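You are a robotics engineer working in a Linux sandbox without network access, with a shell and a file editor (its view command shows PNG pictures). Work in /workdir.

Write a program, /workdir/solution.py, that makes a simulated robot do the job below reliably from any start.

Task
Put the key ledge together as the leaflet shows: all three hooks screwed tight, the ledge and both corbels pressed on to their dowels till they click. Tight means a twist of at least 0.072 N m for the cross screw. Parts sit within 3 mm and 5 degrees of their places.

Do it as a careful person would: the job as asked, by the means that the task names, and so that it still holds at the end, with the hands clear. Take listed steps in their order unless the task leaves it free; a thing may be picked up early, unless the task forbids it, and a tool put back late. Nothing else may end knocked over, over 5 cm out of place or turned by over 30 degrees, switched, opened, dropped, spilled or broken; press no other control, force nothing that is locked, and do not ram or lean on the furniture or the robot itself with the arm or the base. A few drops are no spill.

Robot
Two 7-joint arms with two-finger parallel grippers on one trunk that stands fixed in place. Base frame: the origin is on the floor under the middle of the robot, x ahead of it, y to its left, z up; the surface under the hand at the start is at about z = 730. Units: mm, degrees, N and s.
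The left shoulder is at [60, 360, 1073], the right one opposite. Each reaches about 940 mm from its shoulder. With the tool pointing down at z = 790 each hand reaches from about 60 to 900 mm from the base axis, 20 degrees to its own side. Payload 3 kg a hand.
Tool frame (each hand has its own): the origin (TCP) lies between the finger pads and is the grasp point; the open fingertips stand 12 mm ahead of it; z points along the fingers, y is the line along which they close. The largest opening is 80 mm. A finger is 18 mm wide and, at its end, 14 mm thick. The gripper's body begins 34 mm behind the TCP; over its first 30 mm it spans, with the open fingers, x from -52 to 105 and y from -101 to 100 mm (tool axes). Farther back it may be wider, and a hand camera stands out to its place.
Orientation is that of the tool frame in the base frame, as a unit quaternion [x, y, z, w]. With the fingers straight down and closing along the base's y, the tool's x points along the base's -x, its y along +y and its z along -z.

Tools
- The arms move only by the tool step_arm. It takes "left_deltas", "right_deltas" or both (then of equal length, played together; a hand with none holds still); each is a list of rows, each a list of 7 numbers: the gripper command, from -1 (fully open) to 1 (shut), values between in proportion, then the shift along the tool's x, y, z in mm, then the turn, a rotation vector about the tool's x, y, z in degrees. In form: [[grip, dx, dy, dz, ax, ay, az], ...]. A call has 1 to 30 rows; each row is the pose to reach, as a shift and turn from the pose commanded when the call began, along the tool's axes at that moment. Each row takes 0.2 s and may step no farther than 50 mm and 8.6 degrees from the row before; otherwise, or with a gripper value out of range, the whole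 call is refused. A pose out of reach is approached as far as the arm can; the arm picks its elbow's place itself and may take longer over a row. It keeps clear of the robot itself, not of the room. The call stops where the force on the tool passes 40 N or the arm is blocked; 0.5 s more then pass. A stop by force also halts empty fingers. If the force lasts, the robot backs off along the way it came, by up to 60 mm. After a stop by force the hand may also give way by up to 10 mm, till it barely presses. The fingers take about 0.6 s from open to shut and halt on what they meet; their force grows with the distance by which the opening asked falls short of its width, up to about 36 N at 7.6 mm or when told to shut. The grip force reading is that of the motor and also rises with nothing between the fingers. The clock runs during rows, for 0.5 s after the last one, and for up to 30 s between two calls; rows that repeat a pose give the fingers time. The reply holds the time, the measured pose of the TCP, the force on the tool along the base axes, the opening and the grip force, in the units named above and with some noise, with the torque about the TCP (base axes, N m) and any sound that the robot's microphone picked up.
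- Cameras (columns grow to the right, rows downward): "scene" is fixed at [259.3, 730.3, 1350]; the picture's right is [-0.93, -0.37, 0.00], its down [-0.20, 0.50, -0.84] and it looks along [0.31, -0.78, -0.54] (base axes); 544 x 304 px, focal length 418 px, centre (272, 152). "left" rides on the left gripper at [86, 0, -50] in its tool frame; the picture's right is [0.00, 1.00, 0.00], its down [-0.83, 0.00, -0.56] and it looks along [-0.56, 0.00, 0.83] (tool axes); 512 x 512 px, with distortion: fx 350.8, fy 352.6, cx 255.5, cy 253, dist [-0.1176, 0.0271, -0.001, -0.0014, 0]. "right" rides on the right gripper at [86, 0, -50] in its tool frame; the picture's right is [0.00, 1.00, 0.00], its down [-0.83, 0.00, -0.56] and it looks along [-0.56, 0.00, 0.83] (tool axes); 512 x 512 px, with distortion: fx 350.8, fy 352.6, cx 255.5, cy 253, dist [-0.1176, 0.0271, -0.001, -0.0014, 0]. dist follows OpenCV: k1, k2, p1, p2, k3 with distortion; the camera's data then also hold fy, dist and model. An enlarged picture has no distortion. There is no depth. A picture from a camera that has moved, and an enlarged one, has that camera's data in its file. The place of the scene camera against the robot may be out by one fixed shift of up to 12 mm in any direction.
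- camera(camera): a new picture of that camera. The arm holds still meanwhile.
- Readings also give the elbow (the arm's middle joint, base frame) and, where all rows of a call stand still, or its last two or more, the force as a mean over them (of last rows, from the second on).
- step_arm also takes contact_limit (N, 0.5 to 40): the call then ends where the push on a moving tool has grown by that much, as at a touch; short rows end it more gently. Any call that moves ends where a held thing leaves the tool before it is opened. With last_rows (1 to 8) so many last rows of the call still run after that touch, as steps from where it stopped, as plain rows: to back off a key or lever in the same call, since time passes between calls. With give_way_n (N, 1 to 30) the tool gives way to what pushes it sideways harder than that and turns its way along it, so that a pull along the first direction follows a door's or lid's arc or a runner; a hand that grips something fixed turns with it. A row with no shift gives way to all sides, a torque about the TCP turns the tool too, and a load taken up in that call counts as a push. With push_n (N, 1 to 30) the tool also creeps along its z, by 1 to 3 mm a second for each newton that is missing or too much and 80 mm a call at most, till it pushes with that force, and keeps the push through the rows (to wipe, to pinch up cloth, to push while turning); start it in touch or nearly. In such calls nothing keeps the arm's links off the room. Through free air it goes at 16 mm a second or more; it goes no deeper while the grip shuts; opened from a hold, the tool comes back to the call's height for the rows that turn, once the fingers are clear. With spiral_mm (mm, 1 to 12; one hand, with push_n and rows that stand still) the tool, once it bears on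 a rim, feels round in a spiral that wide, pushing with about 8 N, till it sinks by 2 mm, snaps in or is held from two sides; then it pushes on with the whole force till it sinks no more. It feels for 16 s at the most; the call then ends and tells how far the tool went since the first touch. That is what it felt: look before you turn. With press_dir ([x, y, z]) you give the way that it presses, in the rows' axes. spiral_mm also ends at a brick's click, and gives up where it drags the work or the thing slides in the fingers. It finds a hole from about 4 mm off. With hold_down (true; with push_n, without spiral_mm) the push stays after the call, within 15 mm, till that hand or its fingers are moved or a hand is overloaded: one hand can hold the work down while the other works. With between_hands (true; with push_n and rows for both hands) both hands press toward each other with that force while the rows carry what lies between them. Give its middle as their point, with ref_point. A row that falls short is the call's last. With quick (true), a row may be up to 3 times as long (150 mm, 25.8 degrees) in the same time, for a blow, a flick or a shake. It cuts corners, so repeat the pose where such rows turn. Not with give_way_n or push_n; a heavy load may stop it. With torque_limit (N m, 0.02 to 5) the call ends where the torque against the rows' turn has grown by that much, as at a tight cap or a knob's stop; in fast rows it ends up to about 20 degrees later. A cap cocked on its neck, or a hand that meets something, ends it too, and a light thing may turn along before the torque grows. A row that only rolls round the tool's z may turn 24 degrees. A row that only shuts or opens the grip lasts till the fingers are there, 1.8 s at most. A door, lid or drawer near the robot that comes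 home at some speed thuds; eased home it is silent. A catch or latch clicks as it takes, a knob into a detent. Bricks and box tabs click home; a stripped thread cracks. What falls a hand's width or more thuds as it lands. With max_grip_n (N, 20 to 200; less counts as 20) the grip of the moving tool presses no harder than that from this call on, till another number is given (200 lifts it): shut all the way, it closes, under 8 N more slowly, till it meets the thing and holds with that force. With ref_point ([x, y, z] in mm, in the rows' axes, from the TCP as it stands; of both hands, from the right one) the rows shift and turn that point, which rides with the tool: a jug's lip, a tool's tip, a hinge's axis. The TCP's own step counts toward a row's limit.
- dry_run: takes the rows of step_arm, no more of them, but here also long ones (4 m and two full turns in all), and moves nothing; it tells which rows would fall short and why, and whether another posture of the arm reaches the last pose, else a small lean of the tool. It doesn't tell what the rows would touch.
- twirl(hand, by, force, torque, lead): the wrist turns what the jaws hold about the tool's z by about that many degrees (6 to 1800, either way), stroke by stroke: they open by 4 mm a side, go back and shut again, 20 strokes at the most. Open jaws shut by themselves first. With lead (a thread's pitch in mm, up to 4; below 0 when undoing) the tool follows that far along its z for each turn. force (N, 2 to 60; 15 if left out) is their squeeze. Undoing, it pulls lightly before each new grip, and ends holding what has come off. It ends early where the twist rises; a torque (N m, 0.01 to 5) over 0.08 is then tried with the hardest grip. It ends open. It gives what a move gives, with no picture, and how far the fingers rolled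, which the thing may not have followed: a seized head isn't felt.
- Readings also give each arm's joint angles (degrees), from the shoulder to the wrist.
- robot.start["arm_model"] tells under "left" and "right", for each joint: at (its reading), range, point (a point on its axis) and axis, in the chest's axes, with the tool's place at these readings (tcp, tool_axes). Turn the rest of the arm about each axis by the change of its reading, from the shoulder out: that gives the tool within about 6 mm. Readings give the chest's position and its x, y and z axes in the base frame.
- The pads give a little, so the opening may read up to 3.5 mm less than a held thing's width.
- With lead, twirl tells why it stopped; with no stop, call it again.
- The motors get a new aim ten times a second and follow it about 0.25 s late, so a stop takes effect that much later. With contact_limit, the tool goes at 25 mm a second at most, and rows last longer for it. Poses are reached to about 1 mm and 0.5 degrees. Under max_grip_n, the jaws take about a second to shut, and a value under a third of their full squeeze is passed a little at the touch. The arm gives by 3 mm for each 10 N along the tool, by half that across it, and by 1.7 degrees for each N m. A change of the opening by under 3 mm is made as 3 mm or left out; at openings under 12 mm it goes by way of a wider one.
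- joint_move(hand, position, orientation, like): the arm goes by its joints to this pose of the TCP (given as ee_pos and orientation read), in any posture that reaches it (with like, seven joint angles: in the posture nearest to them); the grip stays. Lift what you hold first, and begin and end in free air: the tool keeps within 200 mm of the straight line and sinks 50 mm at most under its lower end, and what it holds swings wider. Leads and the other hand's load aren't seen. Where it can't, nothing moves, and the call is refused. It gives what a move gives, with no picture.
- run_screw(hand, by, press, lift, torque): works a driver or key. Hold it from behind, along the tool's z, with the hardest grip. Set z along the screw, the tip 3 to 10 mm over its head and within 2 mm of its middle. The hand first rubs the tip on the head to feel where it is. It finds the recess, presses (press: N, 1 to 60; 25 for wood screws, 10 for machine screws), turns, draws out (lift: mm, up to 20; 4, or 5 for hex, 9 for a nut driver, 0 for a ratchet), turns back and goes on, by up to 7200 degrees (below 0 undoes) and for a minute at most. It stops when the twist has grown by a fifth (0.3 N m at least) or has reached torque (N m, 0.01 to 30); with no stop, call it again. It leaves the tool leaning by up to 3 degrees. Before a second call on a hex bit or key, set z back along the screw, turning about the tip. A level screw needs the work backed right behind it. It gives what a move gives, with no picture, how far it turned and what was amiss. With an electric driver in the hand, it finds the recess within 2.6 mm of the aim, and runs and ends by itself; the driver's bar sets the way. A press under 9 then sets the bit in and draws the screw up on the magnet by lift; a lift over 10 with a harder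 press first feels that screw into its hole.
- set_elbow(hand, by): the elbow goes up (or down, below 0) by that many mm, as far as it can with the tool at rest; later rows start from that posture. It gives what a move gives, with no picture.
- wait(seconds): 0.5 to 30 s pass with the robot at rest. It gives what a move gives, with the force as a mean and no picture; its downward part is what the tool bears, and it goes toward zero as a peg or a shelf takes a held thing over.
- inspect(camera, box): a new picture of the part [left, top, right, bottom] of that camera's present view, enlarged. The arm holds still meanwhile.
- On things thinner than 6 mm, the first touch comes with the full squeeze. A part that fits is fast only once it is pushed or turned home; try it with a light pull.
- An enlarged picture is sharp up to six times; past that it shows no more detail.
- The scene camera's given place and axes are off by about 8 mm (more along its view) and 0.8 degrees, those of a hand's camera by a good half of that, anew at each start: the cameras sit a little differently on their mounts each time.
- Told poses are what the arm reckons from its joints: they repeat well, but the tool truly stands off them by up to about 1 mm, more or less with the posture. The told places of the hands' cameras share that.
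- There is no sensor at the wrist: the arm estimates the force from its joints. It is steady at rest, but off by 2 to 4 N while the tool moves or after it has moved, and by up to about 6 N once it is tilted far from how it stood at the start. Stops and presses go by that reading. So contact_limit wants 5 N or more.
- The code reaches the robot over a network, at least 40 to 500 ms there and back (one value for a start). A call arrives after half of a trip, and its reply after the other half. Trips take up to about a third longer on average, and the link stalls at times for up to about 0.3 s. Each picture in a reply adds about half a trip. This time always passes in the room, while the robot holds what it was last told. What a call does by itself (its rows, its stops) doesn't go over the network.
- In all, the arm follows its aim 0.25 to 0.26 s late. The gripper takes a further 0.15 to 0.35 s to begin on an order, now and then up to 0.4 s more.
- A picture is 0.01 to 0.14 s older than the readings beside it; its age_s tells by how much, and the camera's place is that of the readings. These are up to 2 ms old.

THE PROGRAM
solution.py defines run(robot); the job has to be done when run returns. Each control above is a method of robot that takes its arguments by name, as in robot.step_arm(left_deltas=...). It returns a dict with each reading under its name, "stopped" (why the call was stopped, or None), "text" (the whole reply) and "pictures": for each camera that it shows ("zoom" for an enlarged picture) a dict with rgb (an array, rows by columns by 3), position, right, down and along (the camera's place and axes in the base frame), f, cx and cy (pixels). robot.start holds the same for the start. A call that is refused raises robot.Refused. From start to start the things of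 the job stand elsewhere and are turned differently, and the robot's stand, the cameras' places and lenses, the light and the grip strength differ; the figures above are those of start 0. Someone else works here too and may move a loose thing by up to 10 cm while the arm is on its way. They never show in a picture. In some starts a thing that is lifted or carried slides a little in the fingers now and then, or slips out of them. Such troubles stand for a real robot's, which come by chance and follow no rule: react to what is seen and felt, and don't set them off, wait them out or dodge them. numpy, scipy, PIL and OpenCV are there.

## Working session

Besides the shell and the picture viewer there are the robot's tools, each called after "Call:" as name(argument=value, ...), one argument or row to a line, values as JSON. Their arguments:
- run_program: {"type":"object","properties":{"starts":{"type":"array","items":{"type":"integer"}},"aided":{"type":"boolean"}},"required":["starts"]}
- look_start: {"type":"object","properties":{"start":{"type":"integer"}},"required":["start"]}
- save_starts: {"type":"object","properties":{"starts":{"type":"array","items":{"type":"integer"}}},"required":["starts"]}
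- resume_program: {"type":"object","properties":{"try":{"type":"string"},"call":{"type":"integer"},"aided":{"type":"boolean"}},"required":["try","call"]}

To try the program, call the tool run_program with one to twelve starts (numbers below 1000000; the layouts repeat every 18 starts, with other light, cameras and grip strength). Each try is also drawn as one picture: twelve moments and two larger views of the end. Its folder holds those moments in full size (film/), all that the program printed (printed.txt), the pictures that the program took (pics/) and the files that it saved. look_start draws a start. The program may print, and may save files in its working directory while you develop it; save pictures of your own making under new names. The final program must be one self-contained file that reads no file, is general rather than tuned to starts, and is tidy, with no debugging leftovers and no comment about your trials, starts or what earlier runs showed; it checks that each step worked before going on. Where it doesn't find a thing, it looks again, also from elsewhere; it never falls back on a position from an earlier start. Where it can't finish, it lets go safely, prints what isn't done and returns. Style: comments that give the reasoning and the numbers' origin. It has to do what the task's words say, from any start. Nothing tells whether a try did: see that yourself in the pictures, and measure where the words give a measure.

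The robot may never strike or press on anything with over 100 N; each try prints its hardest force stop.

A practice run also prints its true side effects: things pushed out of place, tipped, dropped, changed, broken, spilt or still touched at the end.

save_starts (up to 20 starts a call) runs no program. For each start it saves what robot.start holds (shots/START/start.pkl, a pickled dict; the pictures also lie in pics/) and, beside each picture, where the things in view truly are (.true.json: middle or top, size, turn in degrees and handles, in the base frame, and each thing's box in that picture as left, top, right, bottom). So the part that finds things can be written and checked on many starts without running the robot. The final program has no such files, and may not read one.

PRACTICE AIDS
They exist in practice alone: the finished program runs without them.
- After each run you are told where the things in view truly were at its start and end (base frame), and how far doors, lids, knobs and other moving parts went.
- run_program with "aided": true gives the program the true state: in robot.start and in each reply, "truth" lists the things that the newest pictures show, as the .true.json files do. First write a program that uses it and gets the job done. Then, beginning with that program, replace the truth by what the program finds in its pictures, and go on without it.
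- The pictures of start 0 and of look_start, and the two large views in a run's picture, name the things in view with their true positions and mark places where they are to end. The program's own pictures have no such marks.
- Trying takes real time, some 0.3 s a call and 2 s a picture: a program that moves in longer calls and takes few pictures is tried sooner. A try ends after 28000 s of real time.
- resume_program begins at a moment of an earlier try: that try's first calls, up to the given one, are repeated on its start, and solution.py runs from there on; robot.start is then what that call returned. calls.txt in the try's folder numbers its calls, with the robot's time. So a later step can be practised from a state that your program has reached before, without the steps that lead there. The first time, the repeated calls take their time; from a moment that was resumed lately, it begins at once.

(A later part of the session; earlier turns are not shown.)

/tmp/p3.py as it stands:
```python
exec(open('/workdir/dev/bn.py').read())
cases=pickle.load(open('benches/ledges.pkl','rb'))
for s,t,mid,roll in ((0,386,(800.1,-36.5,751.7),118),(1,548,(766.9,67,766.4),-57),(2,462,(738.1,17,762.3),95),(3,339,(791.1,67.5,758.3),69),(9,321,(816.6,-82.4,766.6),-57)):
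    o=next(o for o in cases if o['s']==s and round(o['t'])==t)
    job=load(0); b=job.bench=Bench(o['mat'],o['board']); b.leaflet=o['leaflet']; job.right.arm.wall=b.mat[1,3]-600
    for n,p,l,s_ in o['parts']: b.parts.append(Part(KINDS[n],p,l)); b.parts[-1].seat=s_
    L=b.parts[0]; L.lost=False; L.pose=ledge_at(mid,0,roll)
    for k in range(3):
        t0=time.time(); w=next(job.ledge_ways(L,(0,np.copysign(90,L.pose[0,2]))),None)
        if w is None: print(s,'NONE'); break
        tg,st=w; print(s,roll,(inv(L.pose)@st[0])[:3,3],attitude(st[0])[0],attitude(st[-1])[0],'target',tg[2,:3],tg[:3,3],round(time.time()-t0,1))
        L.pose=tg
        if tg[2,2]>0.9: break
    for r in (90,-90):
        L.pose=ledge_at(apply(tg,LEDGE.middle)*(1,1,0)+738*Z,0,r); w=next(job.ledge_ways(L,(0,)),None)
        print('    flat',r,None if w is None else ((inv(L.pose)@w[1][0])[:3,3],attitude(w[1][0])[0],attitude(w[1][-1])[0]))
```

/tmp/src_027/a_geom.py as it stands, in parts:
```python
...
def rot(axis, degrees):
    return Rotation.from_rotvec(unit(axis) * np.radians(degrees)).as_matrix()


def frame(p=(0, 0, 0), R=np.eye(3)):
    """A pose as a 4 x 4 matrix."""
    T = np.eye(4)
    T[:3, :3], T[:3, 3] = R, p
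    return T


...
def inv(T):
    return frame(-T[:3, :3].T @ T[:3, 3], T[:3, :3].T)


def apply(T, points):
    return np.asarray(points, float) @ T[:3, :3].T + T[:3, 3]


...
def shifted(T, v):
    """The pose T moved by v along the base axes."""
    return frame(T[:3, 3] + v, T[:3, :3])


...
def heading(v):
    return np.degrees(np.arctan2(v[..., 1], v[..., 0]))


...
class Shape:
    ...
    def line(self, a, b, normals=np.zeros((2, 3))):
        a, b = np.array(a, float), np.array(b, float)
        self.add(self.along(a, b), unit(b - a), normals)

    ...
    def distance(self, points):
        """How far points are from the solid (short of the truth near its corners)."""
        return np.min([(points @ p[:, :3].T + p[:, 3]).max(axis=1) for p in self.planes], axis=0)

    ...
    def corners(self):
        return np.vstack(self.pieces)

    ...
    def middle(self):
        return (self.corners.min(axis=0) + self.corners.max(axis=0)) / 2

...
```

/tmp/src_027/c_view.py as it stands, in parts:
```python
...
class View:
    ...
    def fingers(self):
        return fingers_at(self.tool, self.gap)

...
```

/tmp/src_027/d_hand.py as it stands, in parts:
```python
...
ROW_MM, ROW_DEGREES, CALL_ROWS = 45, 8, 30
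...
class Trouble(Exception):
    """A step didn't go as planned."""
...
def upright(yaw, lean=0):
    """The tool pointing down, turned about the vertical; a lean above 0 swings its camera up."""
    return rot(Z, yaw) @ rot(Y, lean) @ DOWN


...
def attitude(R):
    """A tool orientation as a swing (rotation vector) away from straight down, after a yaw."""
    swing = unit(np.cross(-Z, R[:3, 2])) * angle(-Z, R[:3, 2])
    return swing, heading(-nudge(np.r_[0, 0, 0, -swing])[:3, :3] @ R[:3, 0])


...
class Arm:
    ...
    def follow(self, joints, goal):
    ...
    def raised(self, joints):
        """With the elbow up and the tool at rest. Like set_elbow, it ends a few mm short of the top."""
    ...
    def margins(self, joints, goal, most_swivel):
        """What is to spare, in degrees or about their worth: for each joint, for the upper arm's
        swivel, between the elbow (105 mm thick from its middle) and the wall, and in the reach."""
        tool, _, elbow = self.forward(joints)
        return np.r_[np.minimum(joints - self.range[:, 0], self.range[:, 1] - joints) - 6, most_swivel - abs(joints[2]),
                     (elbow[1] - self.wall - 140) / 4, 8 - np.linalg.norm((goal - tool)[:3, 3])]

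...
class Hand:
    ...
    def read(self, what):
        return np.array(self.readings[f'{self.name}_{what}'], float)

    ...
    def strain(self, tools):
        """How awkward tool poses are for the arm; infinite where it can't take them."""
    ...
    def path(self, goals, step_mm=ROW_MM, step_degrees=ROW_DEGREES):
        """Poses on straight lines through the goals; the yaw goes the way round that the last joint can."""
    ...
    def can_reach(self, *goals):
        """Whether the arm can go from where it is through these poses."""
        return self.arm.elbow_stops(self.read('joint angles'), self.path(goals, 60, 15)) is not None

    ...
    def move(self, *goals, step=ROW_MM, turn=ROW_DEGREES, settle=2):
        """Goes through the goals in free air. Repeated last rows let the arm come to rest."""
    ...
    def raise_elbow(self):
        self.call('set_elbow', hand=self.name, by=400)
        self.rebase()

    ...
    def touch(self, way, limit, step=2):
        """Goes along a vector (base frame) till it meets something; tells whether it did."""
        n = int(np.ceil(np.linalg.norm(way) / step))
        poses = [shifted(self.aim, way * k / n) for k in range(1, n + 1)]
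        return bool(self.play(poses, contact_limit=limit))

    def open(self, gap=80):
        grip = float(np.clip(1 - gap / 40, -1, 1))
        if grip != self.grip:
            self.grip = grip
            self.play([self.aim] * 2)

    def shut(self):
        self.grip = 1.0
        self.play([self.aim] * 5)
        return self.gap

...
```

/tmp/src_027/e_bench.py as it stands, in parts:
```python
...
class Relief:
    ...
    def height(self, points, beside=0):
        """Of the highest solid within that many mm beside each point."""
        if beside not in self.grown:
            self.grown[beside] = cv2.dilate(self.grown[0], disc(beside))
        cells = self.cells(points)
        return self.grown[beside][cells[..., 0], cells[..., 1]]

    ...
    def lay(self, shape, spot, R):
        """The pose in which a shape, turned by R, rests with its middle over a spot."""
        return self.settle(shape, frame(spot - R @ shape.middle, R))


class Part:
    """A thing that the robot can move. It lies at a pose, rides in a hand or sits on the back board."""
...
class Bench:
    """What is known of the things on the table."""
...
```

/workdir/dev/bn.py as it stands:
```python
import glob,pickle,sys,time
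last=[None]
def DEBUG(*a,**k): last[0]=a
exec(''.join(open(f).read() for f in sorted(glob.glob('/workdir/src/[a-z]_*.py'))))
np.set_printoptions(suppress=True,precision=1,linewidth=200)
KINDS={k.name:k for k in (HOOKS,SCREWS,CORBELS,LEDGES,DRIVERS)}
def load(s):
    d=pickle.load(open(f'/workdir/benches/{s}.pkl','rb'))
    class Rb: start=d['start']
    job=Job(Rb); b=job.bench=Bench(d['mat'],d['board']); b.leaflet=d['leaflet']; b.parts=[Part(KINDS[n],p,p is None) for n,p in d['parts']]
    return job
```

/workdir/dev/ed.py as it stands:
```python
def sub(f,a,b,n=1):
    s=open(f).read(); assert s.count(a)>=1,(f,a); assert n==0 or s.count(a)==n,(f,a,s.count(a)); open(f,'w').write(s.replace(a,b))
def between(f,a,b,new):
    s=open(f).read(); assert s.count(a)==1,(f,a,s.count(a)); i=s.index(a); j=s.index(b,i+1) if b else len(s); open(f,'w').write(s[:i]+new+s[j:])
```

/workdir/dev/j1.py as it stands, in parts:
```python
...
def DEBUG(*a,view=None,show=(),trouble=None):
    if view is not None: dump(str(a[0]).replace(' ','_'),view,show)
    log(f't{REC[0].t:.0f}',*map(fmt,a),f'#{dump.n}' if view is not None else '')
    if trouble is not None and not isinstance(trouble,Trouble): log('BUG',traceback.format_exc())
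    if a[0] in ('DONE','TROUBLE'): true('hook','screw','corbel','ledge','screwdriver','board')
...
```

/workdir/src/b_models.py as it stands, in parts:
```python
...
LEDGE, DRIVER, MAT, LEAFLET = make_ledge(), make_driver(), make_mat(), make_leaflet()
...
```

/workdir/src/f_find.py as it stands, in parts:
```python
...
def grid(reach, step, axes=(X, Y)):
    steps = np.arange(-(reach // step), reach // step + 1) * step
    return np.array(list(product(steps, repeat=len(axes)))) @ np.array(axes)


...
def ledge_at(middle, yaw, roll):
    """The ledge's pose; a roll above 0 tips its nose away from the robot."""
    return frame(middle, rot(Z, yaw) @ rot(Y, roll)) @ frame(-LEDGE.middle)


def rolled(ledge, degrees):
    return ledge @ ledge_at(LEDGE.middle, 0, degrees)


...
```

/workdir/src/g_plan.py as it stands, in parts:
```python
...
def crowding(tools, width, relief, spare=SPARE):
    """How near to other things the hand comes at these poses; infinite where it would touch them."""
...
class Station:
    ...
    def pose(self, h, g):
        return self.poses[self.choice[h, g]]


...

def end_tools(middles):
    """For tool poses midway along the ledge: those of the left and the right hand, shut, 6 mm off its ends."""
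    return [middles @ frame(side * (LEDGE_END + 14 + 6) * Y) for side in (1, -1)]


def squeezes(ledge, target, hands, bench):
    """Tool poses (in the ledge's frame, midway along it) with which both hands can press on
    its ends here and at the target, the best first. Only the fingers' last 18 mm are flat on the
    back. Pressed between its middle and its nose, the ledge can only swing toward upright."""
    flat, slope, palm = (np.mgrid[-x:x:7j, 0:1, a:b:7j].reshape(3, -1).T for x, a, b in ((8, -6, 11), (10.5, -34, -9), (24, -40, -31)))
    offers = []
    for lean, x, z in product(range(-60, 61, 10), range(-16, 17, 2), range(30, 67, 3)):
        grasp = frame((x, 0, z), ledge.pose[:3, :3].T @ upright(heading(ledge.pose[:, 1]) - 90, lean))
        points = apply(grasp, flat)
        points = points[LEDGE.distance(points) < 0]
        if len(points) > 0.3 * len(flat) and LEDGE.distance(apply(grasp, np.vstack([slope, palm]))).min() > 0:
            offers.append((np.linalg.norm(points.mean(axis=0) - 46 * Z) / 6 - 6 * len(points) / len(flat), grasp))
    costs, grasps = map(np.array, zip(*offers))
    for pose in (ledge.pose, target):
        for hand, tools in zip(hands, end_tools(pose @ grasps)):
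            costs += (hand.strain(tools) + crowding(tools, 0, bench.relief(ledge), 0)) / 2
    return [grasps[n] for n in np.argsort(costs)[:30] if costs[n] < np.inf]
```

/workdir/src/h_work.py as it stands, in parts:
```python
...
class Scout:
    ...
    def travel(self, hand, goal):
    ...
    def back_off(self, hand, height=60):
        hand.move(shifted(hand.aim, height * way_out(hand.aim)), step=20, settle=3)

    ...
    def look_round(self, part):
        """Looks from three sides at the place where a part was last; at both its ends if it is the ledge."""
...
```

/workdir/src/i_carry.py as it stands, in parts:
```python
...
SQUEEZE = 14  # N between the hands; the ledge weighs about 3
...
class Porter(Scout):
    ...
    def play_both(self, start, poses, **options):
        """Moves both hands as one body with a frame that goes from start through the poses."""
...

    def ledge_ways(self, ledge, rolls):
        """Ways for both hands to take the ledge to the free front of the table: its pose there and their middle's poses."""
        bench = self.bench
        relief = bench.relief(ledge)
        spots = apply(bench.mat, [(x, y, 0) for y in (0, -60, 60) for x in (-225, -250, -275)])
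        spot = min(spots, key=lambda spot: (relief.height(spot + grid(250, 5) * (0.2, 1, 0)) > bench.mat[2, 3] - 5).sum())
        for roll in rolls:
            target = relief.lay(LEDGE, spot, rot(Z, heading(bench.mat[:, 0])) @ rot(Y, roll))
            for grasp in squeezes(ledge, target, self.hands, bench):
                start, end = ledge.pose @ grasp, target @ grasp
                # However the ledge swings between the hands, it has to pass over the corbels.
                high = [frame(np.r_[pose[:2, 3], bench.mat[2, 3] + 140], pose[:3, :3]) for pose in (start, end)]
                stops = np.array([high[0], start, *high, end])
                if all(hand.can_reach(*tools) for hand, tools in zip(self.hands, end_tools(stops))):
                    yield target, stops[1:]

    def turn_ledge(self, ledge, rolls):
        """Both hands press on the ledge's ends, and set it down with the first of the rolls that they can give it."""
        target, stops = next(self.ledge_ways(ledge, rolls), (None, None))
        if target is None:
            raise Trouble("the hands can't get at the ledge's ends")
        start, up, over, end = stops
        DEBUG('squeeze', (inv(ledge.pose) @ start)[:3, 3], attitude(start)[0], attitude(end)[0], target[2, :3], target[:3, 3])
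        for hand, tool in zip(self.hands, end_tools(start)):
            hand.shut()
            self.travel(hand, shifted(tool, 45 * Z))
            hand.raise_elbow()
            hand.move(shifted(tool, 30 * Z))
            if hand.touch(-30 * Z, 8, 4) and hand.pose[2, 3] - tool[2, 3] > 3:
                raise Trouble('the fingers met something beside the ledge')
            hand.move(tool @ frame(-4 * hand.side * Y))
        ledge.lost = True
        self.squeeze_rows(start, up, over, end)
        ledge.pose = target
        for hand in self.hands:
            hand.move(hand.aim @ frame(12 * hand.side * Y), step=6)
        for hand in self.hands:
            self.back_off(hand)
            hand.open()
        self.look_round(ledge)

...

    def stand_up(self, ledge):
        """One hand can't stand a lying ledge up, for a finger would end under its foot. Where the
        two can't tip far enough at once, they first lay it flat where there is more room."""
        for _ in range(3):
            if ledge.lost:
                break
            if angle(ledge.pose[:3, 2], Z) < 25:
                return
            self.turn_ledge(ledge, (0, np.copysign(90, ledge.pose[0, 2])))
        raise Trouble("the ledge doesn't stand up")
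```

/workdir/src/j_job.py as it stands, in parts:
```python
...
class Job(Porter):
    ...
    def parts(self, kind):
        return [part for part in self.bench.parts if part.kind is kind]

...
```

```bash
cd /workdir; cat > /tmp/p4.py <<'E'
exec(open('/workdir/dev/bn.py').read())
job=load(0); h=job.left; A=h.arm; print(A.range.T, A.at)
for flip in (0,180):
 for x in (400,480,560,660):
  for y in (100,230,300,360):
    T=lambda lean,z: frame((x,y,z),upright(0,lean)@rot(Z,flip))
    j=h.read('joint angles')
    for p in h.path([T(0,900),T(45,745)],60,15): j=A.raised(A.follow(j,p))
    out=[]; j0=j
    for p in line(T(45,745),T(45,800),30,8)+line(T(45,800),T(-45,800),30,5)+line(T(-45,800),T(-45,778),30,8):
        k=A.follow(j,p); out.append((np.abs(k-j).max(),A.margins(k,p,95).min(),A.margins(k,p,95).argmin())); j=k
    out=np.array(out); print(flip,x,y,j0,j,'step',round(out[:,0].max()),'margin',round(out[:,1].min()),int(out[out[:,1].argmin(),2]))
E
timeout 250 python3 /tmp/p4.py
```

```text
[[-164.  -99. -164.   27. -164.  -33. -209.]
 [ 164.   99.  164.  174.  164.  179.  119.]] [  6.  -24.8   8.7 142.7   4.1  61.9  11.9]
0 400 100 [ 22.9  38.2   6.5 118.6  18.1  65.   15.5] [114.9  59.2 -53.7 158.9   1.4 -30.8  81.6] step 15 margin -4 5
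0 400 230 [  5.7  33.7   9.5 128.6   6.6  61.9  10.3] [ 83.6  55.9 -38.9 167.7  10.3 -58.5  58.4] step 22 margin -31 5
0 400 300 [  2.6  32.1   4.5 131.2   3.2  61.5   4.7] [ 42.6  50.2 -19.8 168.    9.2 -75.1  29.5] step 13 margin -48 5
0 400 360 [ -0.5  31.7   0.5 131.8  -0.3  61.4   0.2] [  0.7  48.4  -0.6 167.7  -0.1 -81.1   0.6] step 10 margin -54 5
0 480 100 [ 20.4  46.2   5.3 101.9  14.5  74.2  16.2] [ 96.2  56.2 -49.1 148.9   5.3 -31.9  65.2] step 11 margin -5 5
0 480 230 [  8.6  41.2   4.8 111.9   6.7  71.2   8.8] [ 61.6  47.6 -31.5 157.    9.8 -54.   37.9] step 11 margin -27 5
0 480 300 [  1.5  39.9   4.8 114.4   1.5  70.6   5.3] [ 33.7  44.4 -18.7 158.5   5.  -63.2  21.1] step 8 margin -36 5
0 480 360 [ -0.7  39.4   0.7 115.1  -0.4  70.5   0.3] [  1.   42.6  -0.9 158.8  -0.3 -66.4   0.8] step 9 margin -39 5
0 560 100 [15.3 57.4  8.8 80.2  8.6 85.  18.8] [ 83.5  57.6 -48.9 137.5  -2.4 -29.4  63.7] step 10 margin -2 5
0 560 230 [ 7.8 51.1  4.3 91.6  5.1 81.7  9.1] [ 50.5  46.5 -28.8 145.3   6.5 -46.3  30.8] step 7 margin -19 5
0 560 300 [ 1.1 49.7  4.9 94.4  0.4 80.9  5.6] [ 28.4  43.4 -18.  147.2   2.2 -52.3  18. ] step 8 margin -25 5
0 560 360 [-0.9 49.2  1.  95.1 -0.7 80.7  0.5] [  1.5  41.6  -1.5 147.6  -0.6 -54.2   1.3] step 8 margin -27 5
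0 660 100 [ 14.6  83.7  12.9  30.    1.9 109.2  21.2] [ 69.4  61.1 -48.6 119.8 -17.1 -23.6  70.6] step 14 margin -4 9
0 660 230 [  5.4  72.9   8.5  49.9  -0.2 101.9  11.3] [ 44.8  51.1 -31.7 128.6  -3.1 -35.6  35.7] step 10 margin -9 5
0 660 300 [ 1.9 69.5  4.7 55.8 -0.7 99.7  5.5] [ 22.9  46.4 -16.6 130.5  -0.9 -39.6  17.1] step 9 margin -13 5
0 660 360 [-0.8 68.6  1.4 57.2 -1.2 99.2  0.5] [  1.8  44.8  -2.2 131.   -1.3 -40.8   2.3] step 9 margin -14 5
180 400 100 [  30.8   38.1   -1.3  118.3   23.2   66.6 -168.2] [ 109.6   54.2  -46.9  158.3   15.3  -31.5 -113.1] step 12 margin -5 5
180 400 230 [  22.5   33.5   -6.1  128.2   16.4   63.6 -177.4] [  60.8   46.5  -19.8  166.1   21.5  -63.2 -144.6] step 8 margin -36 5
180 400 300 [  18.3   32.6   -9.8  130.9   12.2   62.6 -182.4] [  17.7   47.3    0.5  167.    13.2  -78.3 -170. ] step 9 margin -51 5
180 400 360 [   9.7   32.1   -8.8  131.8    5.5   61.7 -184.4] [ -15.9   49.8   12.8  167.6    1.6  -81.3 -192.5] step 11 margin -54 5
180 480 100 [  20.    46.3    5.7  101.9   14.2   74.1 -163.6] [  96.5   56.5  -49.5  149.     4.5  -31.9 -114. ] step 11 margin -5 5
180 480 230 [  17.2   41.2   -3.9  111.7   12.5   72.1 -175.5] [  49.4   43.6  -19.7  156.3   16.   -55.8 -154.2] step 8 margin -29 5
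180 480 300 [  12.7   40.    -6.4  114.3    8.9   71.2 -180.3] [  16.5   42.3   -2.6  158.1   10.   -64.6 -172.7] step 8 margin -38 5
180 480 360 [   7.9   39.8   -7.8  115.     5.1   70.7 -183.9] [ -12.4   43.5   11.6  158.7    3.   -66.6 -189.6] step 9 margin -40 5
180 560 100 [  17.4   57.2    6.1   80.1   10.7   85.2 -162.4] [  81.8   56.1  -46.3  137.5    2.2  -29.4 -121.8] step 9 margin -2 5
180 560 230 [  12.    51.    -0.5   91.5    8.6   82.  -173.2] [  44.3   44.5  -22.1  145.1   10.7  -46.9 -156.5] step 7 margin -20 5
180 560 300 [  10.7   49.8   -6.1   94.3    8.2   81.3 -179.8] [  12.7   41.7   -1.7  146.8    9.   -53.2 -176.5] step 8 margin -26 5
180 560 360 [   5.1   49.4   -5.8   95.1    4.1   80.8 -182.8] [  -8.6   42.1    8.8  147.5    3.3  -54.4 -187.5] step 8 margin -27 5
180 660 100 [  14.6   83.7   12.7   30.     2.   109.2 -158.9] [  69.3   61.1  -48.6  119.8  -17.   -23.6 -109.6] step 14 margin -4 9
180 660 230 [   6.5   72.7    6.3   49.9    1.7  101.9 -169.5] [  42.4   50.1  -28.6  128.6   -0.2  -35.6 -148.7] step 10 margin -9 5
180 660 300 [   3.4   69.4    1.9   55.7    1.7   99.7 -175.5] [  19.4   45.8  -12.3  130.5    1.9  -39.7 -167.7] step 9 margin -13 5
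180 660 360 [   0.9   68.7   -1.6   57.1    1.3   99.2 -180.6] [  -2.1   44.8    2.4  131.     1.4  -40.8 -182.6] step 9 margin -14 5
```

```bash
cd /workdir; cat > /tmp/e1.py <<'E'
exec(open('dev/ed.py').read())
s=open('src/g_plan.py').read(); s=s[:s.index('def squeezes(')]+'''def roll_of(ledge):
    return np.degrees(np.arctan2(ledge[0, 2], ledge[2, 2]))


def squeezes(ledge, target, hands, relief):
    """Ways in which both hands can press on the ledge's ends and bring it to a target, the best first. Each is three
    tool poses midway along it: at the outset, where its lowest edge lands, and where it has tipped over that edge.

    The wrists can lean from -20 to 50 degrees there; what is missing of the roll is made up by that tipping, in which
    the ledge turns between the fingers. Only their last 18 mm are flat on the back, and press best just above its middle."""
    flat, slope, palm = (np.mgrid[-x:x:7j, 0:1, a:b:7j].reshape(3, -1).T for x, a, b in ((8, -6, 11), (10.5, -34, -9), (24, -44, -31)))
    offers = []
    for lean, x, z in product(range(-20, 51, 5), range(-16, 17, 2), range(30, 67, 3)):
        grasp = frame((x, 0, z), ledge[:3, :3].T @ upright(heading(ledge[:, 1]) - 90, lean))
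        pressed = apply(grasp, flat)
        pressed = pressed[LEDGE.distance(pressed) < 0]
        wished = lean + roll_of(target) - roll_of(ledge)
        missing = np.clip(wished, LEAN_RANGE[0], LEAN_RANGE[1]) - wished
        if len(pressed) > 0.3 * len(flat) and abs(missing) <= MOST_MISSING and LEDGE.distance(apply(grasp, np.vstack([slope, palm]))).min() > 0:
            pressed, landed = pressed.mean(axis=0), rolled(target, missing)
            edge = LEDGE.corners[apply(landed, LEDGE.corners)[:, 2].argmin()]
            landed = shifted(landed, apply(target, edge) - apply(landed, edge))
            tipped = shifted(landed @ grasp, apply(target, pressed) - apply(landed, pressed))
            offers.append((np.linalg.norm(pressed - 46 * Z) / 6 + abs(missing) / 5 + LEDGE.distance(apply(grasp, flat)).mean(),
                           [ledge @ grasp, landed @ grasp, tipped]))
    if not offers:
        return []
    costs, ways = map(np.array, zip(*offers))
    for hand, tools in zip(hands, end_tools(ways.reshape(-1, 4, 4))):
        costs += (np.minimum(hand.strain(tools), 6) + crowding(tools, 0, relief, 0)).reshape(-1, 3).mean(axis=1)
    return [ways[n] for n in np.argsort(costs)[:30] if costs[n] < np.inf]
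'''
s=s.replace('def end_tools(','LEAN_RANGE, MOST_MISSING = [-20, 50], 30\n\n\ndef end_tools(')
open('src/g_plan.py','w').write(s)
between('src/i_carry.py','    def ledge_ways(','    def stand_up(','''    def ledge_ways(self, ledge, rolls):
        """Ways for both hands to take the ledge to the free front of the table: its pose there and their middle's poses."""
        bench = self.bench
        relief = bench.relief(ledge)
        spots = apply(bench.mat, [(x, y, 0) for y in (0, -60, 60) for x in (-225, -250, -275)])
        spot = min(spots, key=lambda spot: (relief.height(spot + grid(250, 5) * (0.2, 1, 0)) > bench.mat[2, 3] - 5).sum())
        for roll in rolls:
            target = relief.lay(LEDGE, spot, rot(Z, heading(bench.mat[:, 0])) @ rot(Y, roll))
            for start, landed, tipped in squeezes(ledge.pose, target, self.hands, relief):
                # Even if it swings between the hands, the ledge passes over what lies between here and there.
                way = [start[:3, 3] + t * (landed - start)[:3, 3] + grid(240, 8) * (0.2, 1, 0) for t in np.linspace(0, 1, 9)]
                level = min(relief.height(np.array(way)).max(), bench.mat[2, 3] + 75) + 65
                up, over = (frame(np.r_[pose[:2, 3], level], pose[:3, :3]) for pose in (start, landed))
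                stops = np.array([up, start, up, over, landed, tipped])
                if all(hand.can_reach(*tools) for hand, tools in zip(self.hands, end_tools(stops))):
                    yield target, stops[1:]

    def turn_ledge(self, ledge, rolls):
        """Both hands press on the ledge's ends, and set it down with the first of the rolls that they can give it."""
        target, stops = next(self.ledge_ways(ledge, rolls), (None, None))
        if target is None:
            raise Trouble("the hands can't get at the ledge's ends")
        start = stops[0]
        DEBUG('squeeze', (inv(ledge.pose) @ start)[:3, 3], attitude(start)[0], attitude(stops[-1])[0], roll_of(target), target[:3, 3], (stops[-1] - stops[-2])[:3, 3])
        for hand, tool in zip(self.hands, end_tools(start)):
            hand.shut()
            self.travel(hand, shifted(tool, 45 * Z))
            hand.raise_elbow()
            hand.move(shifted(tool, 30 * Z))
            if hand.touch(-30 * Z, 8, 4) and hand.pose[2, 3] - tool[2, 3] > 3:
                raise Trouble('the fingers met something beside the ledge')
            hand.move(tool @ frame(-4 * hand.side * Y))
        ledge.lost = True
        self.squeeze_rows(*stops)
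        ledge.pose = target
        for hand in self.hands:
            hand.move(hand.aim @ frame(12 * hand.side * Y), step=6)
        for hand in self.hands:
            self.back_off(hand)
            hand.open()
        self.look_round(ledge)

    def squeeze_rows(self, start, up, over, landed, tipped):
        stops = [start, shifted(start, 8 * Z), up, over, shifted(landed, 8 * Z), shifted(landed, -2 * Z), shifted(tipped, -2 * Z)]
        poses = [start] * 4
        for a, b, step in zip(stops, stops[1:], (9, 45, 45, 45, 5.1, 6)):
            poses += line(a, b, step, ROW_DEGREES)
        self.play_both(start, poses, between_hands=True, push_n=SQUEEZE)

''')
E
python3 /tmp/e1.py; sed -i 's/attitude(st\[-1\])\[0\],/attitude(st[-1])[0],(st[-1]-st[-2])[:3,3],/' /tmp/p3.py; timeout 250 python3 /tmp/p3.py
```

```text
0 NONETraceback (most recent call last):
  File "/tmp/p3.py", line 15, in <module>
    L.pose=ledge_at(apply(tg,LEDGE.middle)*(1,1,0)+738*Z,0,r); w=next(job.ledge_ways(L,(0,)),None)
                          ^^
NameError: name 'tg' is not defined. Did you mean: 't'?
```

```bash
cd /workdir; cat > /tmp/p4.py <<'E'
exec(open('/workdir/dev/bn.py').read())
cases=pickle.load(open('benches/ledges.pkl','rb'))
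for s,t,mid,roll in ((0,386,(800.1,-36.5,751.7),118),(2,462,(738.1,17,762.3),95)):
    o=next(o for o in cases if o['s']==s and round(o['t'])==t)
    job=load(0); b=job.bench=Bench(o['mat'],o['board']); b.leaflet=o['leaflet']; job.right.arm.wall=b.mat[1,3]-600
    for n,p,l,s_ in o['parts']: b.parts.append(Part(KINDS[n],p,l)); b.parts[-1].seat=s_
    L=b.parts[0]; L.lost=False; L.pose=ledge_at(mid,0,roll); rel=b.relief(L)
    tg=rel.lay(LEDGE,apply(b.mat,(-250,0,0)),rot(Y,90)); print(tg)
    ws=squeezes(L.pose,tg,job.hands,rel); print(len(ws))
    flat, slope, palm = (np.mgrid[-x:x:7j, 0:1, a:b:7j].reshape(3, -1).T for x, a, b in ((8, -6, 11), (10.5, -34, -9), (24, -44, -31)))
    for lean in (-20,0,20):
        n=[]
        for x,z in product(range(-16, 17, 2), range(30, 67, 3)):
            grasp = frame((x, 0, z), L.pose[:3, :3].T @ upright(heading(L.pose[:, 1]) - 90, lean))
            if (LEDGE.distance(apply(grasp,flat))<0).mean()>0.3 and LEDGE.distance(apply(grasp, np.vstack([slope, palm]))).min() > 0: n.append((x,z))
        print(lean,n[:8],len(n))
    for w in ws[:4]:
        print([attitude(p)[0] for p in w],[p[:3,3] for p in w],[[h.can_reach(shifted(T[0],80*Z),*T[:k]) for k in (1,2,3)] for h,T in zip(job.hands,end_tools(w))])
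E
timeout 250 python3 /tmp/p4.py
```

```text
[[  0.    0.    1.  361.2]
 [  0.    1.    0.  -33.6]
 [ -1.    0.    0.  737.8]
 [  0.    0.    0.    1. ]]
30
-20 [(-12, 30), (-12, 33), (-12, 36), (-12, 39), (-12, 42), (-12, 45), (-12, 48), (-12, 51)] 19
0 [(-12, 30), (-12, 33), (-12, 36), (-12, 39), (-12, 42), (-12, 45), (-12, 48), (-12, 51)] 46
20 [(-14, 30), (-14, 33), (-14, 36), (-14, 39), (-14, 42), (-14, 45), (-14, 48), (-14, 51)] 84
[array([ 0., -5.,  0.]), array([  0., -20.,   0.]), array([  0., -20.,   0.])] [array([810.9, -36.5, 755. ]), array([407.2, -33.6, 749.5]), array([404.5, -33.6, 746.1])] [[True, True, False], [True, False, False]]
[array([  0., -10.,   0.]), array([  0., -20.,   0.]), array([  0., -20.,   0.])] [array([810.9, -36.5, 755. ]), array([409. , -33.6, 750.6]), array([404.9, -33.6, 746.1])] [[True, True, False], [True, False, False]]
[array([  0., -10.,   0.]), array([  0., -20.,   0.]), array([  0., -20.,   0.])] [array([813.6, -36.5, 753.6]), array([411.8, -33.6, 749.7]), array([407.9, -33.6, 746.1])] [[True, True, False], [True, False, False]]
[array([ 0., -5.,  0.]), array([  0., -20.,   0.]), array([  0., -20.,   0.])] [array([811.9, -36.5, 756.8]), array([407.7, -33.6, 751.4]), array([404.7, -33.6, 748.2])] [[True, True, False], [True, False, False]]
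[[  0.    0.    1.  361. ]
 [  0.    1.    0.   17.4]
 [ -1.    0.    0.  737.7]
 [  0.    0.    0.    1. ]]
30
-20 [(-12, 30), (-12, 33), (-12, 36), (-12, 39), (-12, 42), (-12, 45), (-12, 48), (-12, 51)] 46
0 [(-14, 30), (-14, 33), (-14, 36), (-14, 39), (-14, 42), (-14, 45), (-14, 48), (-14, 51)] 97
20 [(-14, 30), (-14, 33), (-14, 36), (-14, 39), (-14, 42), (-14, 45), (-14, 48), (-14, 51)] 85
[array([ 0.,  5., -0.]), array([ 0., -0.,  0.]), array([ 0., -0.,  0.])] [array([749.6,  17. , 767.3]), array([406. ,  17.4, 743.7]), array([406. ,  17.4, 743.7])] [[True, True, True], [True, True, True]]
[array([ 0.,  5., -0.]), array([ 0., -0.,  0.]), array([ 0., -0.,  0.])] [array([752.6,  17. , 767.1]), array([409. ,  17.4, 743.7]), array([409. ,  17.4, 743.7])] [[True, True, True], [True, True, True]]
[array([ 0., -0.,  0.]), array([ 0., -5.,  0.]), array([ 0., -5.,  0.])] [array([749.6,  17. , 767.3]), array([406. ,  17.4, 743.7]), array([406. ,  17.4, 743.7])] [[True, True, True], [True, True, True]]
[array([ 0.,  5., -0.]), array([ 0., -0.,  0.]), array([ 0., -0.,  0.])] [array([746.6,  17. , 767.6]), array([403. ,  17.4, 743.7]), array([403. ,  17.4, 743.7])] [[True, True, True], [True, True, True]]
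```

```bash
cd /workdir; cat > /tmp/e1.py <<'E'
exec(open('dev/ed.py').read())
s=open('src/g_plan.py').read(); s=s[:s.index('def squeezes(')]+'''def end_presses(ledge, lean):
    """Tool poses (in the ledge's frame) with that lean in which shut fingers lie flat on its end: their costs, and the
    middle of what they press on. Only a finger's last 18 mm are flat on the back. It presses best just above the middle."""
    flat, slope, palm = (np.mgrid[-x:x:7j, 0:1, a:b:7j].reshape(3, -1).T for x, a, b in ((8, -6, 11), (10.5, -34, -9), (24, -44, -31)))
    R = ledge[:3, :3].T @ upright(heading(ledge[:, 1]) - 90, lean)
    for x, z in product(range(-16, 17, 2), range(30, 67, 4)):
        grasp = frame((x, 0, z), R)
        pressed = apply(grasp, flat)[LEDGE.distance(apply(grasp, flat)) < 0]
        if len(pressed) > 0.3 * len(flat) and LEDGE.distance(apply(grasp, np.vstack([slope, palm]))).min() > 0:
            yield np.linalg.norm(pressed.mean(axis=0) - 46 * Z) / 6 - 6 * len(pressed) / len(flat), grasp, pressed.mean(axis=0)


def squeezes(ledge, target, hands, relief):
    """Ways in which both hands can press on the ledge's ends and bring it to a target, the best first. Each is three
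    tool poses midway along it: at the outset, where its lowest edge lands, and where it has tipped over that edge.
    That tipping, in which the ledge turns between the fingers, makes up for what the wrists can't do of the roll."""
    offers = []
    for lean in range(-25, 56, 5):
        presses = list(end_presses(ledge, lean))
        wished = lean + roll_of(target) - roll_of(ledge)
        for missing in {np.clip(wished, low, high) - wished for low, high in LEAN_RANGES}:
            if not presses or abs(missing) > MOST_MISSING:
                continue
            landed = rolled(target, missing)
            edge = LEDGE.corners[apply(landed, LEDGE.corners)[:, 2].argmin()]
            landed = shifted(landed, apply(target, edge) - apply(landed, edge))
            ways = np.array([[ledge @ grasp, landed @ grasp, shifted(landed @ grasp, apply(target - landed, pressed))]
                             for _, grasp, pressed in presses])
            costs = [cost + abs(missing) / 5 for cost, _, _ in presses] + sum(
                (np.minimum(hand.strain(tools), 6) + crowding(tools, 0, relief, 0)).reshape(-1, 3).mean(axis=1)
                for hand, tools in zip(hands, end_tools(ways.reshape(-1, 4, 4))))
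            offers.append((costs.min(), ways[costs.argmin()]))
    return [way for cost, way in sorted(offers, key=lambda offer: offer[0]) if cost < np.inf]
'''
s=s.replace('LEAN_RANGE, MOST_MISSING = [-20, 50], 30','LEAN_RANGES, MOST_MISSING = [(-25, 65), (-20, 55), (-15, 45), (-10, 45)], 35')
open('src/g_plan.py','w').write(s)
sub('src/i_carry.py','''        spots = apply(bench.mat, [(x, y, 0) for y in (0, -60, 60) for x in (-225, -250, -275)])
        spot = min(spots, key=lambda spot: (relief.height(spot + grid(250, 5) * (0.2, 1, 0)) > bench.mat[2, 3] - 5).sum())
        for roll in rolls:
''','''        for roll in rolls:
            # Lying, it needs room for leaning hands; standing, it is within easier reach close to the mat.
            reach = grid(250, 5) * (0.36 if roll else 0.12, 1, 0)
            spots = apply(bench.mat, [(x, y, 0) for y in (0, -60, 60) for x in range(-195, -300, -20)])
            spot = min(spots, key=lambda spot: (relief.height(spot + reach) > bench.mat[2, 3] - 5).sum())
''')
E
python3 /tmp/e1.py; timeout 250 python3 /tmp/p3.py
```

```text
0 NONETraceback (most recent call last):
  File "/tmp/p3.py", line 15, in <module>
    L.pose=ledge_at(apply(tg,LEDGE.middle)*(1,1,0)+738*Z,0,r); w=next(job.ledge_ways(L,(0,)),None)
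                          ^^
NameError: name 'tg' is not defined. Did you mean: 't'?
```

```bash
cd /workdir; cat > /tmp/p4.py <<'E'
exec(open('/workdir/dev/bn.py').read())
cases=pickle.load(open('benches/ledges.pkl','rb'))
for s,t,mid,roll in ((0,386,(800.1,-36.5,751.7),118),):
    o=next(o for o in cases if o['s']==s and round(o['t'])==t)
    job=load(0); b=job.bench=Bench(o['mat'],o['board']); b.leaflet=o['leaflet']; job.right.arm.wall=b.mat[1,3]-600
    for n,p,l,s_ in o['parts']: b.parts.append(Part(KINDS[n],p,l)); b.parts[-1].seat=s_
    L=b.parts[0]; L.lost=False; L.pose=ledge_at(mid,0,roll); rel=b.relief(L)
    tg=rel.lay(LEDGE,apply(b.mat,(-255,0,0)),rot(Y,90))
    ws=squeezes(L.pose,tg,job.hands,rel); print(len(ws))
    for w in ws[:9]:
        print([attitude(p)[0][1].round() for p in w],[p[:3,3] for p in w])
        st=np.array([shifted(w[0],120*Z),w[0],shifted(w[0],120*Z),shifted(w[1],120*Z),w[1]])
        for h,T in zip(job.hands,end_tools(st)):
            j=h.read('joint angles'); ms=[]
            for p in h.path(T,60,15): j=h.arm.raised(h.arm.follow(j,p)); ms.append(h.arm.margins(j,p,95))
            print('     ',[h.can_reach(*T[:k]) for k in range(1,6)],np.min(ms,axis=0).round(),j)
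E
timeout 250 python3 /tmp/p4.py
```

```text
25
[np.float64(-5.0), np.float64(-15.0), np.float64(-15.0)] [array([810.9, -36.5, 755. ]), array([404. , -33.6, 750.6]), array([400. , -33.6, 746.2])]
      [True, True, True, True, False] [140.  30. 148.   3.  38.  30. -22.  85. 174.   8.] [  13.2   24.6    2.8  143.9 -119.5    5.9  134.5]
      [True, True, True, False, False] [145.  33. 145.  -2.  28.  29. -20.  82.  31.   8.] [  -8.4   24.1   13.1  146.5 -130.3    8.   132.7]
[np.float64(5.0), np.float64(-15.0), np.float64(-15.0)] [array([800.3, -36.5, 760.6]), array([388.7, -33.6, 749.9]), array([387. , -33.6, 746. ])]
      [True, True, True, True, False] [144.  25. 146.   1.  38.  32. -21.  83. 173.   8.] [   4.2   24.    12.   146.7 -119.7    9.9  133.5]
      [True, True, True, False, False] [124.  29. 123.  -5.  28.  29. -17.  60.  25.   8.] [ -18.2   24.3   22.1  149.8 -129.5   11.9  129.9]
[np.float64(5.0), np.float64(-10.0), np.float64(-10.0)] [array([799.4, -36.5, 758.9]), array([390.1, -33.6, 750.2]), array([387.3, -33.6, 744. ])]
      [True, True, True, True, False] [138.  26. 146.   1.  52.  27.  -8.  83. 172.   8.] [  20.2   24.4   -5.4  146.2 -105.7    0.5  121.2]
      [True, True, True, False, False] [112.  29. 130.  -4. 148.   9.  87.  67.  36.   8.] [ 30.9  23.6 -13.7 165.6  -7.2 -18.3  25.8]
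[np.float64(-5.0), np.float64(-10.0), np.float64(-10.0)] [array([810.9, -36.5, 755. ]), array([405.4, -33.6, 754. ]), array([400.5, -33.6, 746.2])]
      [True, True, True, True, False] [135.  30. 148.   3.  61.  26.   1.  85. 171.   8.] [ 22.6  24.4  -8.8 146.1 -96.8  -1.1 111.8]
      [True, True, True, False, False] [119.  33. 130.  -1. 130.  11.  74.  67.  36.   8.] [ 35.5  24.  -22.8 162.8 -23.9 -16.1  38.8]
[np.float64(-0.0), np.float64(-10.0), np.float64(-10.0)] [array([802.9, -36.5, 757. ]), array([395.8, -33.6, 751.2]), array([391.6, -33.6, 744. ])]
      [True, True, True, True, False] [138.  29. 147.   2.  55.  27.  -5.  84. 172.   8.] [  19.9   24.4   -5.5  146.1 -102.7    0.3  117.8]
      [True, True, True, False, False] [113.  32. 127.  -3. 143.   9.  81.  64.  36.   8.] [ 33.6  23.9 -18.3 164.6 -14.6 -17.5  31.6]
[np.float64(-0.0), np.float64(-15.0), np.float64(-15.0)] [array([803.9, -36.5, 758.8]), array([394.4, -33.6, 751.3]), array([391.5, -33.6, 746.1])]
      [True, True, True, True, False] [143.  29. 148.   1.  39.  32. -21.  85. 174.   8.] [   8.    23.9    8.1  145.8 -119.3    8.2  133.7]
      [True, True, True, False, False] [140.  32. 138.  -4.  29.  30. -17.  75.  27.   8.] [ -15.    23.9   19.1  148.8 -129.3   10.4  130.3]
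[np.float64(-10.0), np.float64(-15.0), np.float64(-15.0)] [array([810.9, -36.5, 755. ]), array([405.4, -33.6, 754. ]), array([400.4, -33.6, 746.1])]
      [True, True, True, True, False] [139.  32. 148.   3.  40.  30. -20.  85. 174.   8.] [  14.    24.     1.8  144.1 -118.3    5.4  133.3]
      [True, True, True, False, False] [144.  35. 147.  -2.  28.  28. -20.  84.  32.   8.] [  -6.    23.4   10.9  146.4 -130.3    6.8  133.3]
[np.float64(-10.0), np.float64(-20.0), np.float64(-20.0)] [array([814.5, -36.5, 753.1]), array([407.8, -33.6, 749.4]), array([403.9, -33.6, 746.1])]
      [True, True, True, True, False] [126.  31. 141.   7.  23.  30. -42.  78. 169.   8.] [  22.7   24.5   -2.9  142.4 -135.3    8.   154.9]
      [True, True, True, True, False] [128.  34. 130.   4.   7.  28. -48.  67.  31.   8.] [   9.3   23.3    1.5  144.7 -151.1    8.7  161.2]
[np.float64(-10.0), np.float64(-10.0), np.float64(-10.0)] [array([810.9, -36.5, 755. ]), array([407.3, -33.6, 755.3]), array([400.9, -33.6, 746.1])]
      [True, True, True, True, False] [132.  32. 146.   4.  63.  25.   3.  83. 169.   8.] [ 26.2  24.5 -12.3 146.2 -94.8  -2.4 110.4]
      [True, True, True, False, False] [121.  35. 132.  -1. 127.  11.  69.  69.  36.   8.] [ 37.2  24.2 -26.  162.  -30.2 -15.9  44.1]
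```

```bash
cd /workdir; cat > /tmp/e1.py <<'E'
exec(open('dev/ed.py').read())
s=open('src/g_plan.py').read(); s=s[:s.index('def squeezes(')]+'''def squeezes(ledge, targets, hands, relief):
    """Ways in which both hands can press on the ledge's ends and bring it to one of the targets, the best first. Each is a
    target and three tool poses midway along the ledge: at the outset, where its lowest edge lands, and where it has tipped
    over that edge. That tipping, in which it turns between the fingers, makes up for what the wrists can't do of the roll."""
    def effort(middles):
        return sum(hand.strain(tools) + crowding(tools, 0, relief, 0) for hand, tools in zip(hands, end_tools(np.array(middles)))) / 3

    offers = []
    for lean in range(-35, 61, 5):
        presses = list(end_presses(ledge, lean))
        costs = [cost for cost, _, _ in presses] + effort([ledge @ grasp for _, grasp, _ in presses]) if presses else [np.inf]
        if min(costs) == np.inf:
            continue
        _, grasp, pressed = presses[np.argmin(costs)]
        for target, missing in product(targets, range(-MOST_MISSING, MOST_MISSING + 1, 5)):
            landed = rolled(target, missing)
            edge = LEDGE.corners[apply(landed, LEDGE.corners)[:, 2].argmin()]
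            landed = shifted(landed, apply(target - landed, edge))
            way = [ledge @ grasp, landed @ grasp, shifted(landed @ grasp, apply(target - landed, pressed))]
            offers.append((min(costs) + abs(missing) / 5 + effort(way[1:]).mean(), target, way))
    return [(target, way) for cost, target, way in sorted(offers, key=lambda offer: offer[0]) if cost < np.inf]
'''
s=s.replace('LEAN_RANGES, MOST_MISSING = [(-25, 65), (-20, 55), (-15, 45), (-10, 45)], 35','MOST_MISSING = 35')
open('src/g_plan.py','w').write(s)
between('src/i_carry.py','        for roll in rolls:\n','    def turn_ledge(','''        for roll in rolls:
            # Lying, it needs room for leaning hands; standing, it also fits between the back board and the chocks.
            reach = grid(250, 5) * (0.36 if roll else 0.12, 1, 0)
            spots = apply(bench.mat, [(x, y, 0) for y in (0, -60, 60) for x in range(-195, -300, -20)])
            spots = [min(spots, key=lambda spot: (relief.height(spot + reach) > bench.mat[2, 3] - 5).sum())]
            targets = [relief.lay(LEDGE, spot, rot(Z, heading(bench.mat[:, 0])) @ rot(Y, roll))
                       for spot in spots + [apply(bench.mat, 85 * X)] * (roll == 0)]
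            targets = [target for target in targets if apply(target, LEDGE.corners)[:, 2].min() < bench.mat[2, 3] + 2]
            for target, (start, landed, tipped) in squeezes(ledge.pose, targets, self.hands, relief)[:25]:
                # Even if it swings between the hands, the ledge passes over what lies between here and there.
                way = [start[:3, 3] + t * (landed - start)[:3, 3] + grid(240, 8) * (0.2, 1, 0) for t in np.linspace(0, 1, 9)]
                level = min(relief.height(np.array(way)).max(), bench.mat[2, 3] + 75) + 65
                up, over = (frame(np.r_[pose[:2, 3], level], pose[:3, :3]) for pose in (start, landed))
                stops = np.array([up, start, up, over, landed, tipped])
                if all(hand.can_reach(*tools) for hand, tools in zip(self.hands, end_tools(stops))):
                    yield target, stops[1:]

''')
E
python3 /tmp/e1.py; sed -i "s/L.pose=ledge_at(apply(tg,LEDGE.middle)\*(1,1,0)+738\*Z,0,r)/L.pose=ledge_at(apply(b.mat,(-255,0,0)),0,r)/; s/attitude(w\[1\]\[-1\])\[0\]))/attitude(w[1][-1])[0],w[0][:3,3]))/" /tmp/p3.py;  timeout 250 python3 /tmp/p3.py
```

```text
Traceback (most recent call last):
  File "/tmp/p3.py", line 9, in <module>
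    t0=time.time(); w=next(job.ledge_ways(L,(0,np.copysign(90,L.pose[0,2]))),None)
                      ~~~~^^^^^^^^^^^^^^^^^^^^^^^^^^^^^^^^^^^^^^^^^^^^^^^^^^^^^^^^
  File "<string>", line 1919, in ledge_ways
TypeError: can't multiply sequence by non-int of type 'numpy.bool'
```

```bash
cd /workdir; sed -i 's/\[apply(bench.mat, 85 \* X)\] \* (roll == 0)/([] if roll else [apply(bench.mat, 85 * X)])/' src/i_carry.py;  timeout 250 python3 /tmp/p3.py
```

```text
0 118 [-6.  0. 34.] [ 0. -0.  0.] [ 0.  7. -0.] [ -9.6   0.  -16.1] target [-1.  0.  0.] [316.2 -33.6 737.8] 1.7
0 118 [-8. -0. 50.] [ 0. 45. -0.] [ -0. -25.   0.] [-17.    0.   -0.7] target [0. 0. 1.] [730.2 -33.8 737.9] 0.6
    flat 90 (array([-8.,  0., 46.]), array([ 0., 40., -0.]), array([ -0., -20.,   0.]), array([730.2, -33.8, 737.9]))
    flat -90 None
1 -57 [ 6.  0. 54.] [ 0. -5.  0.] [-0.1 52.   0. ] [0. 0. 0.] target [0. 0. 1.] [460.7  67.2 729.6] 0.6
    flat 90 (array([-8.,  0., 46.]), array([ 0., 30., -0.]), array([  0., -25.,   0.]), array([780.7,  67.7, 737.6]))
    flat -90 (array([ 6.,  0., 46.]), array([  0., -10.,   0.]), array([-0.1, 55. ,  0. ]), array([460.7,  67.2, 729.6]))
2 95 [-6.  0. 46.] [  0. -20.   0.] [ 0.  5. -0.] [-5.9  0.  -8.2] target [-1.  0.  0.] [316.   17.5 737.7] 1.4
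2 95 [-8.  0. 50.] [ 0. 45. -0.] [ -0. -25.   0.] [-17.    0.   -0.7] target [0. 0. 1.] [730.   17.4 737.8] 0.6
    flat 90 (array([-8.,  0., 46.]), array([ 0., 40., -0.]), array([ -0., -25.,   0.]), array([730. ,  17.4, 737.8]))
    flat -90 (array([ 6.,  0., 46.]), array([ 0., -5.,  0.]), array([ 0., 65., -0.]), array([410. ,  17.4, 729.7]))
3 69 [-4.  0. 50.] [ 0.  5. -0.] [  0. -29.   0.] [-29.5  -0.    3.9] target [0. 0. 1.] [780.3  66.6 737.7] 0.6
    flat 90 (array([-8.,  0., 46.]), array([ 0., 35., -0.]), array([  0., -25.,   0.]), array([780.3,  66.6, 737.7]))
    flat -90 (array([ 6.,  0., 46.]), array([  0., -10.,   0.]), array([-0.1, 60. ,  0. ]), array([460.3,  66.3, 729.7]))
9 -57 [ 6.  0. 54.] [  0. -10.   0.] [ 0. 47. -0.] [0. 0. 0.] target [0. 0. 1.] [530.4 -82.8 729.8] 0.6
    flat 90 (array([-8.,  0., 46.]), array([ 0., 40., -0.]), array([ -0., -25.,   0.]), array([530.4, -82.8, 729.8]))
    flat -90 (array([ 8.,  0., 46.]), array([  0., -15.,   0.]), array([ 0., 60., -0.]), array([530.4, -82.8, 729.8]))
```

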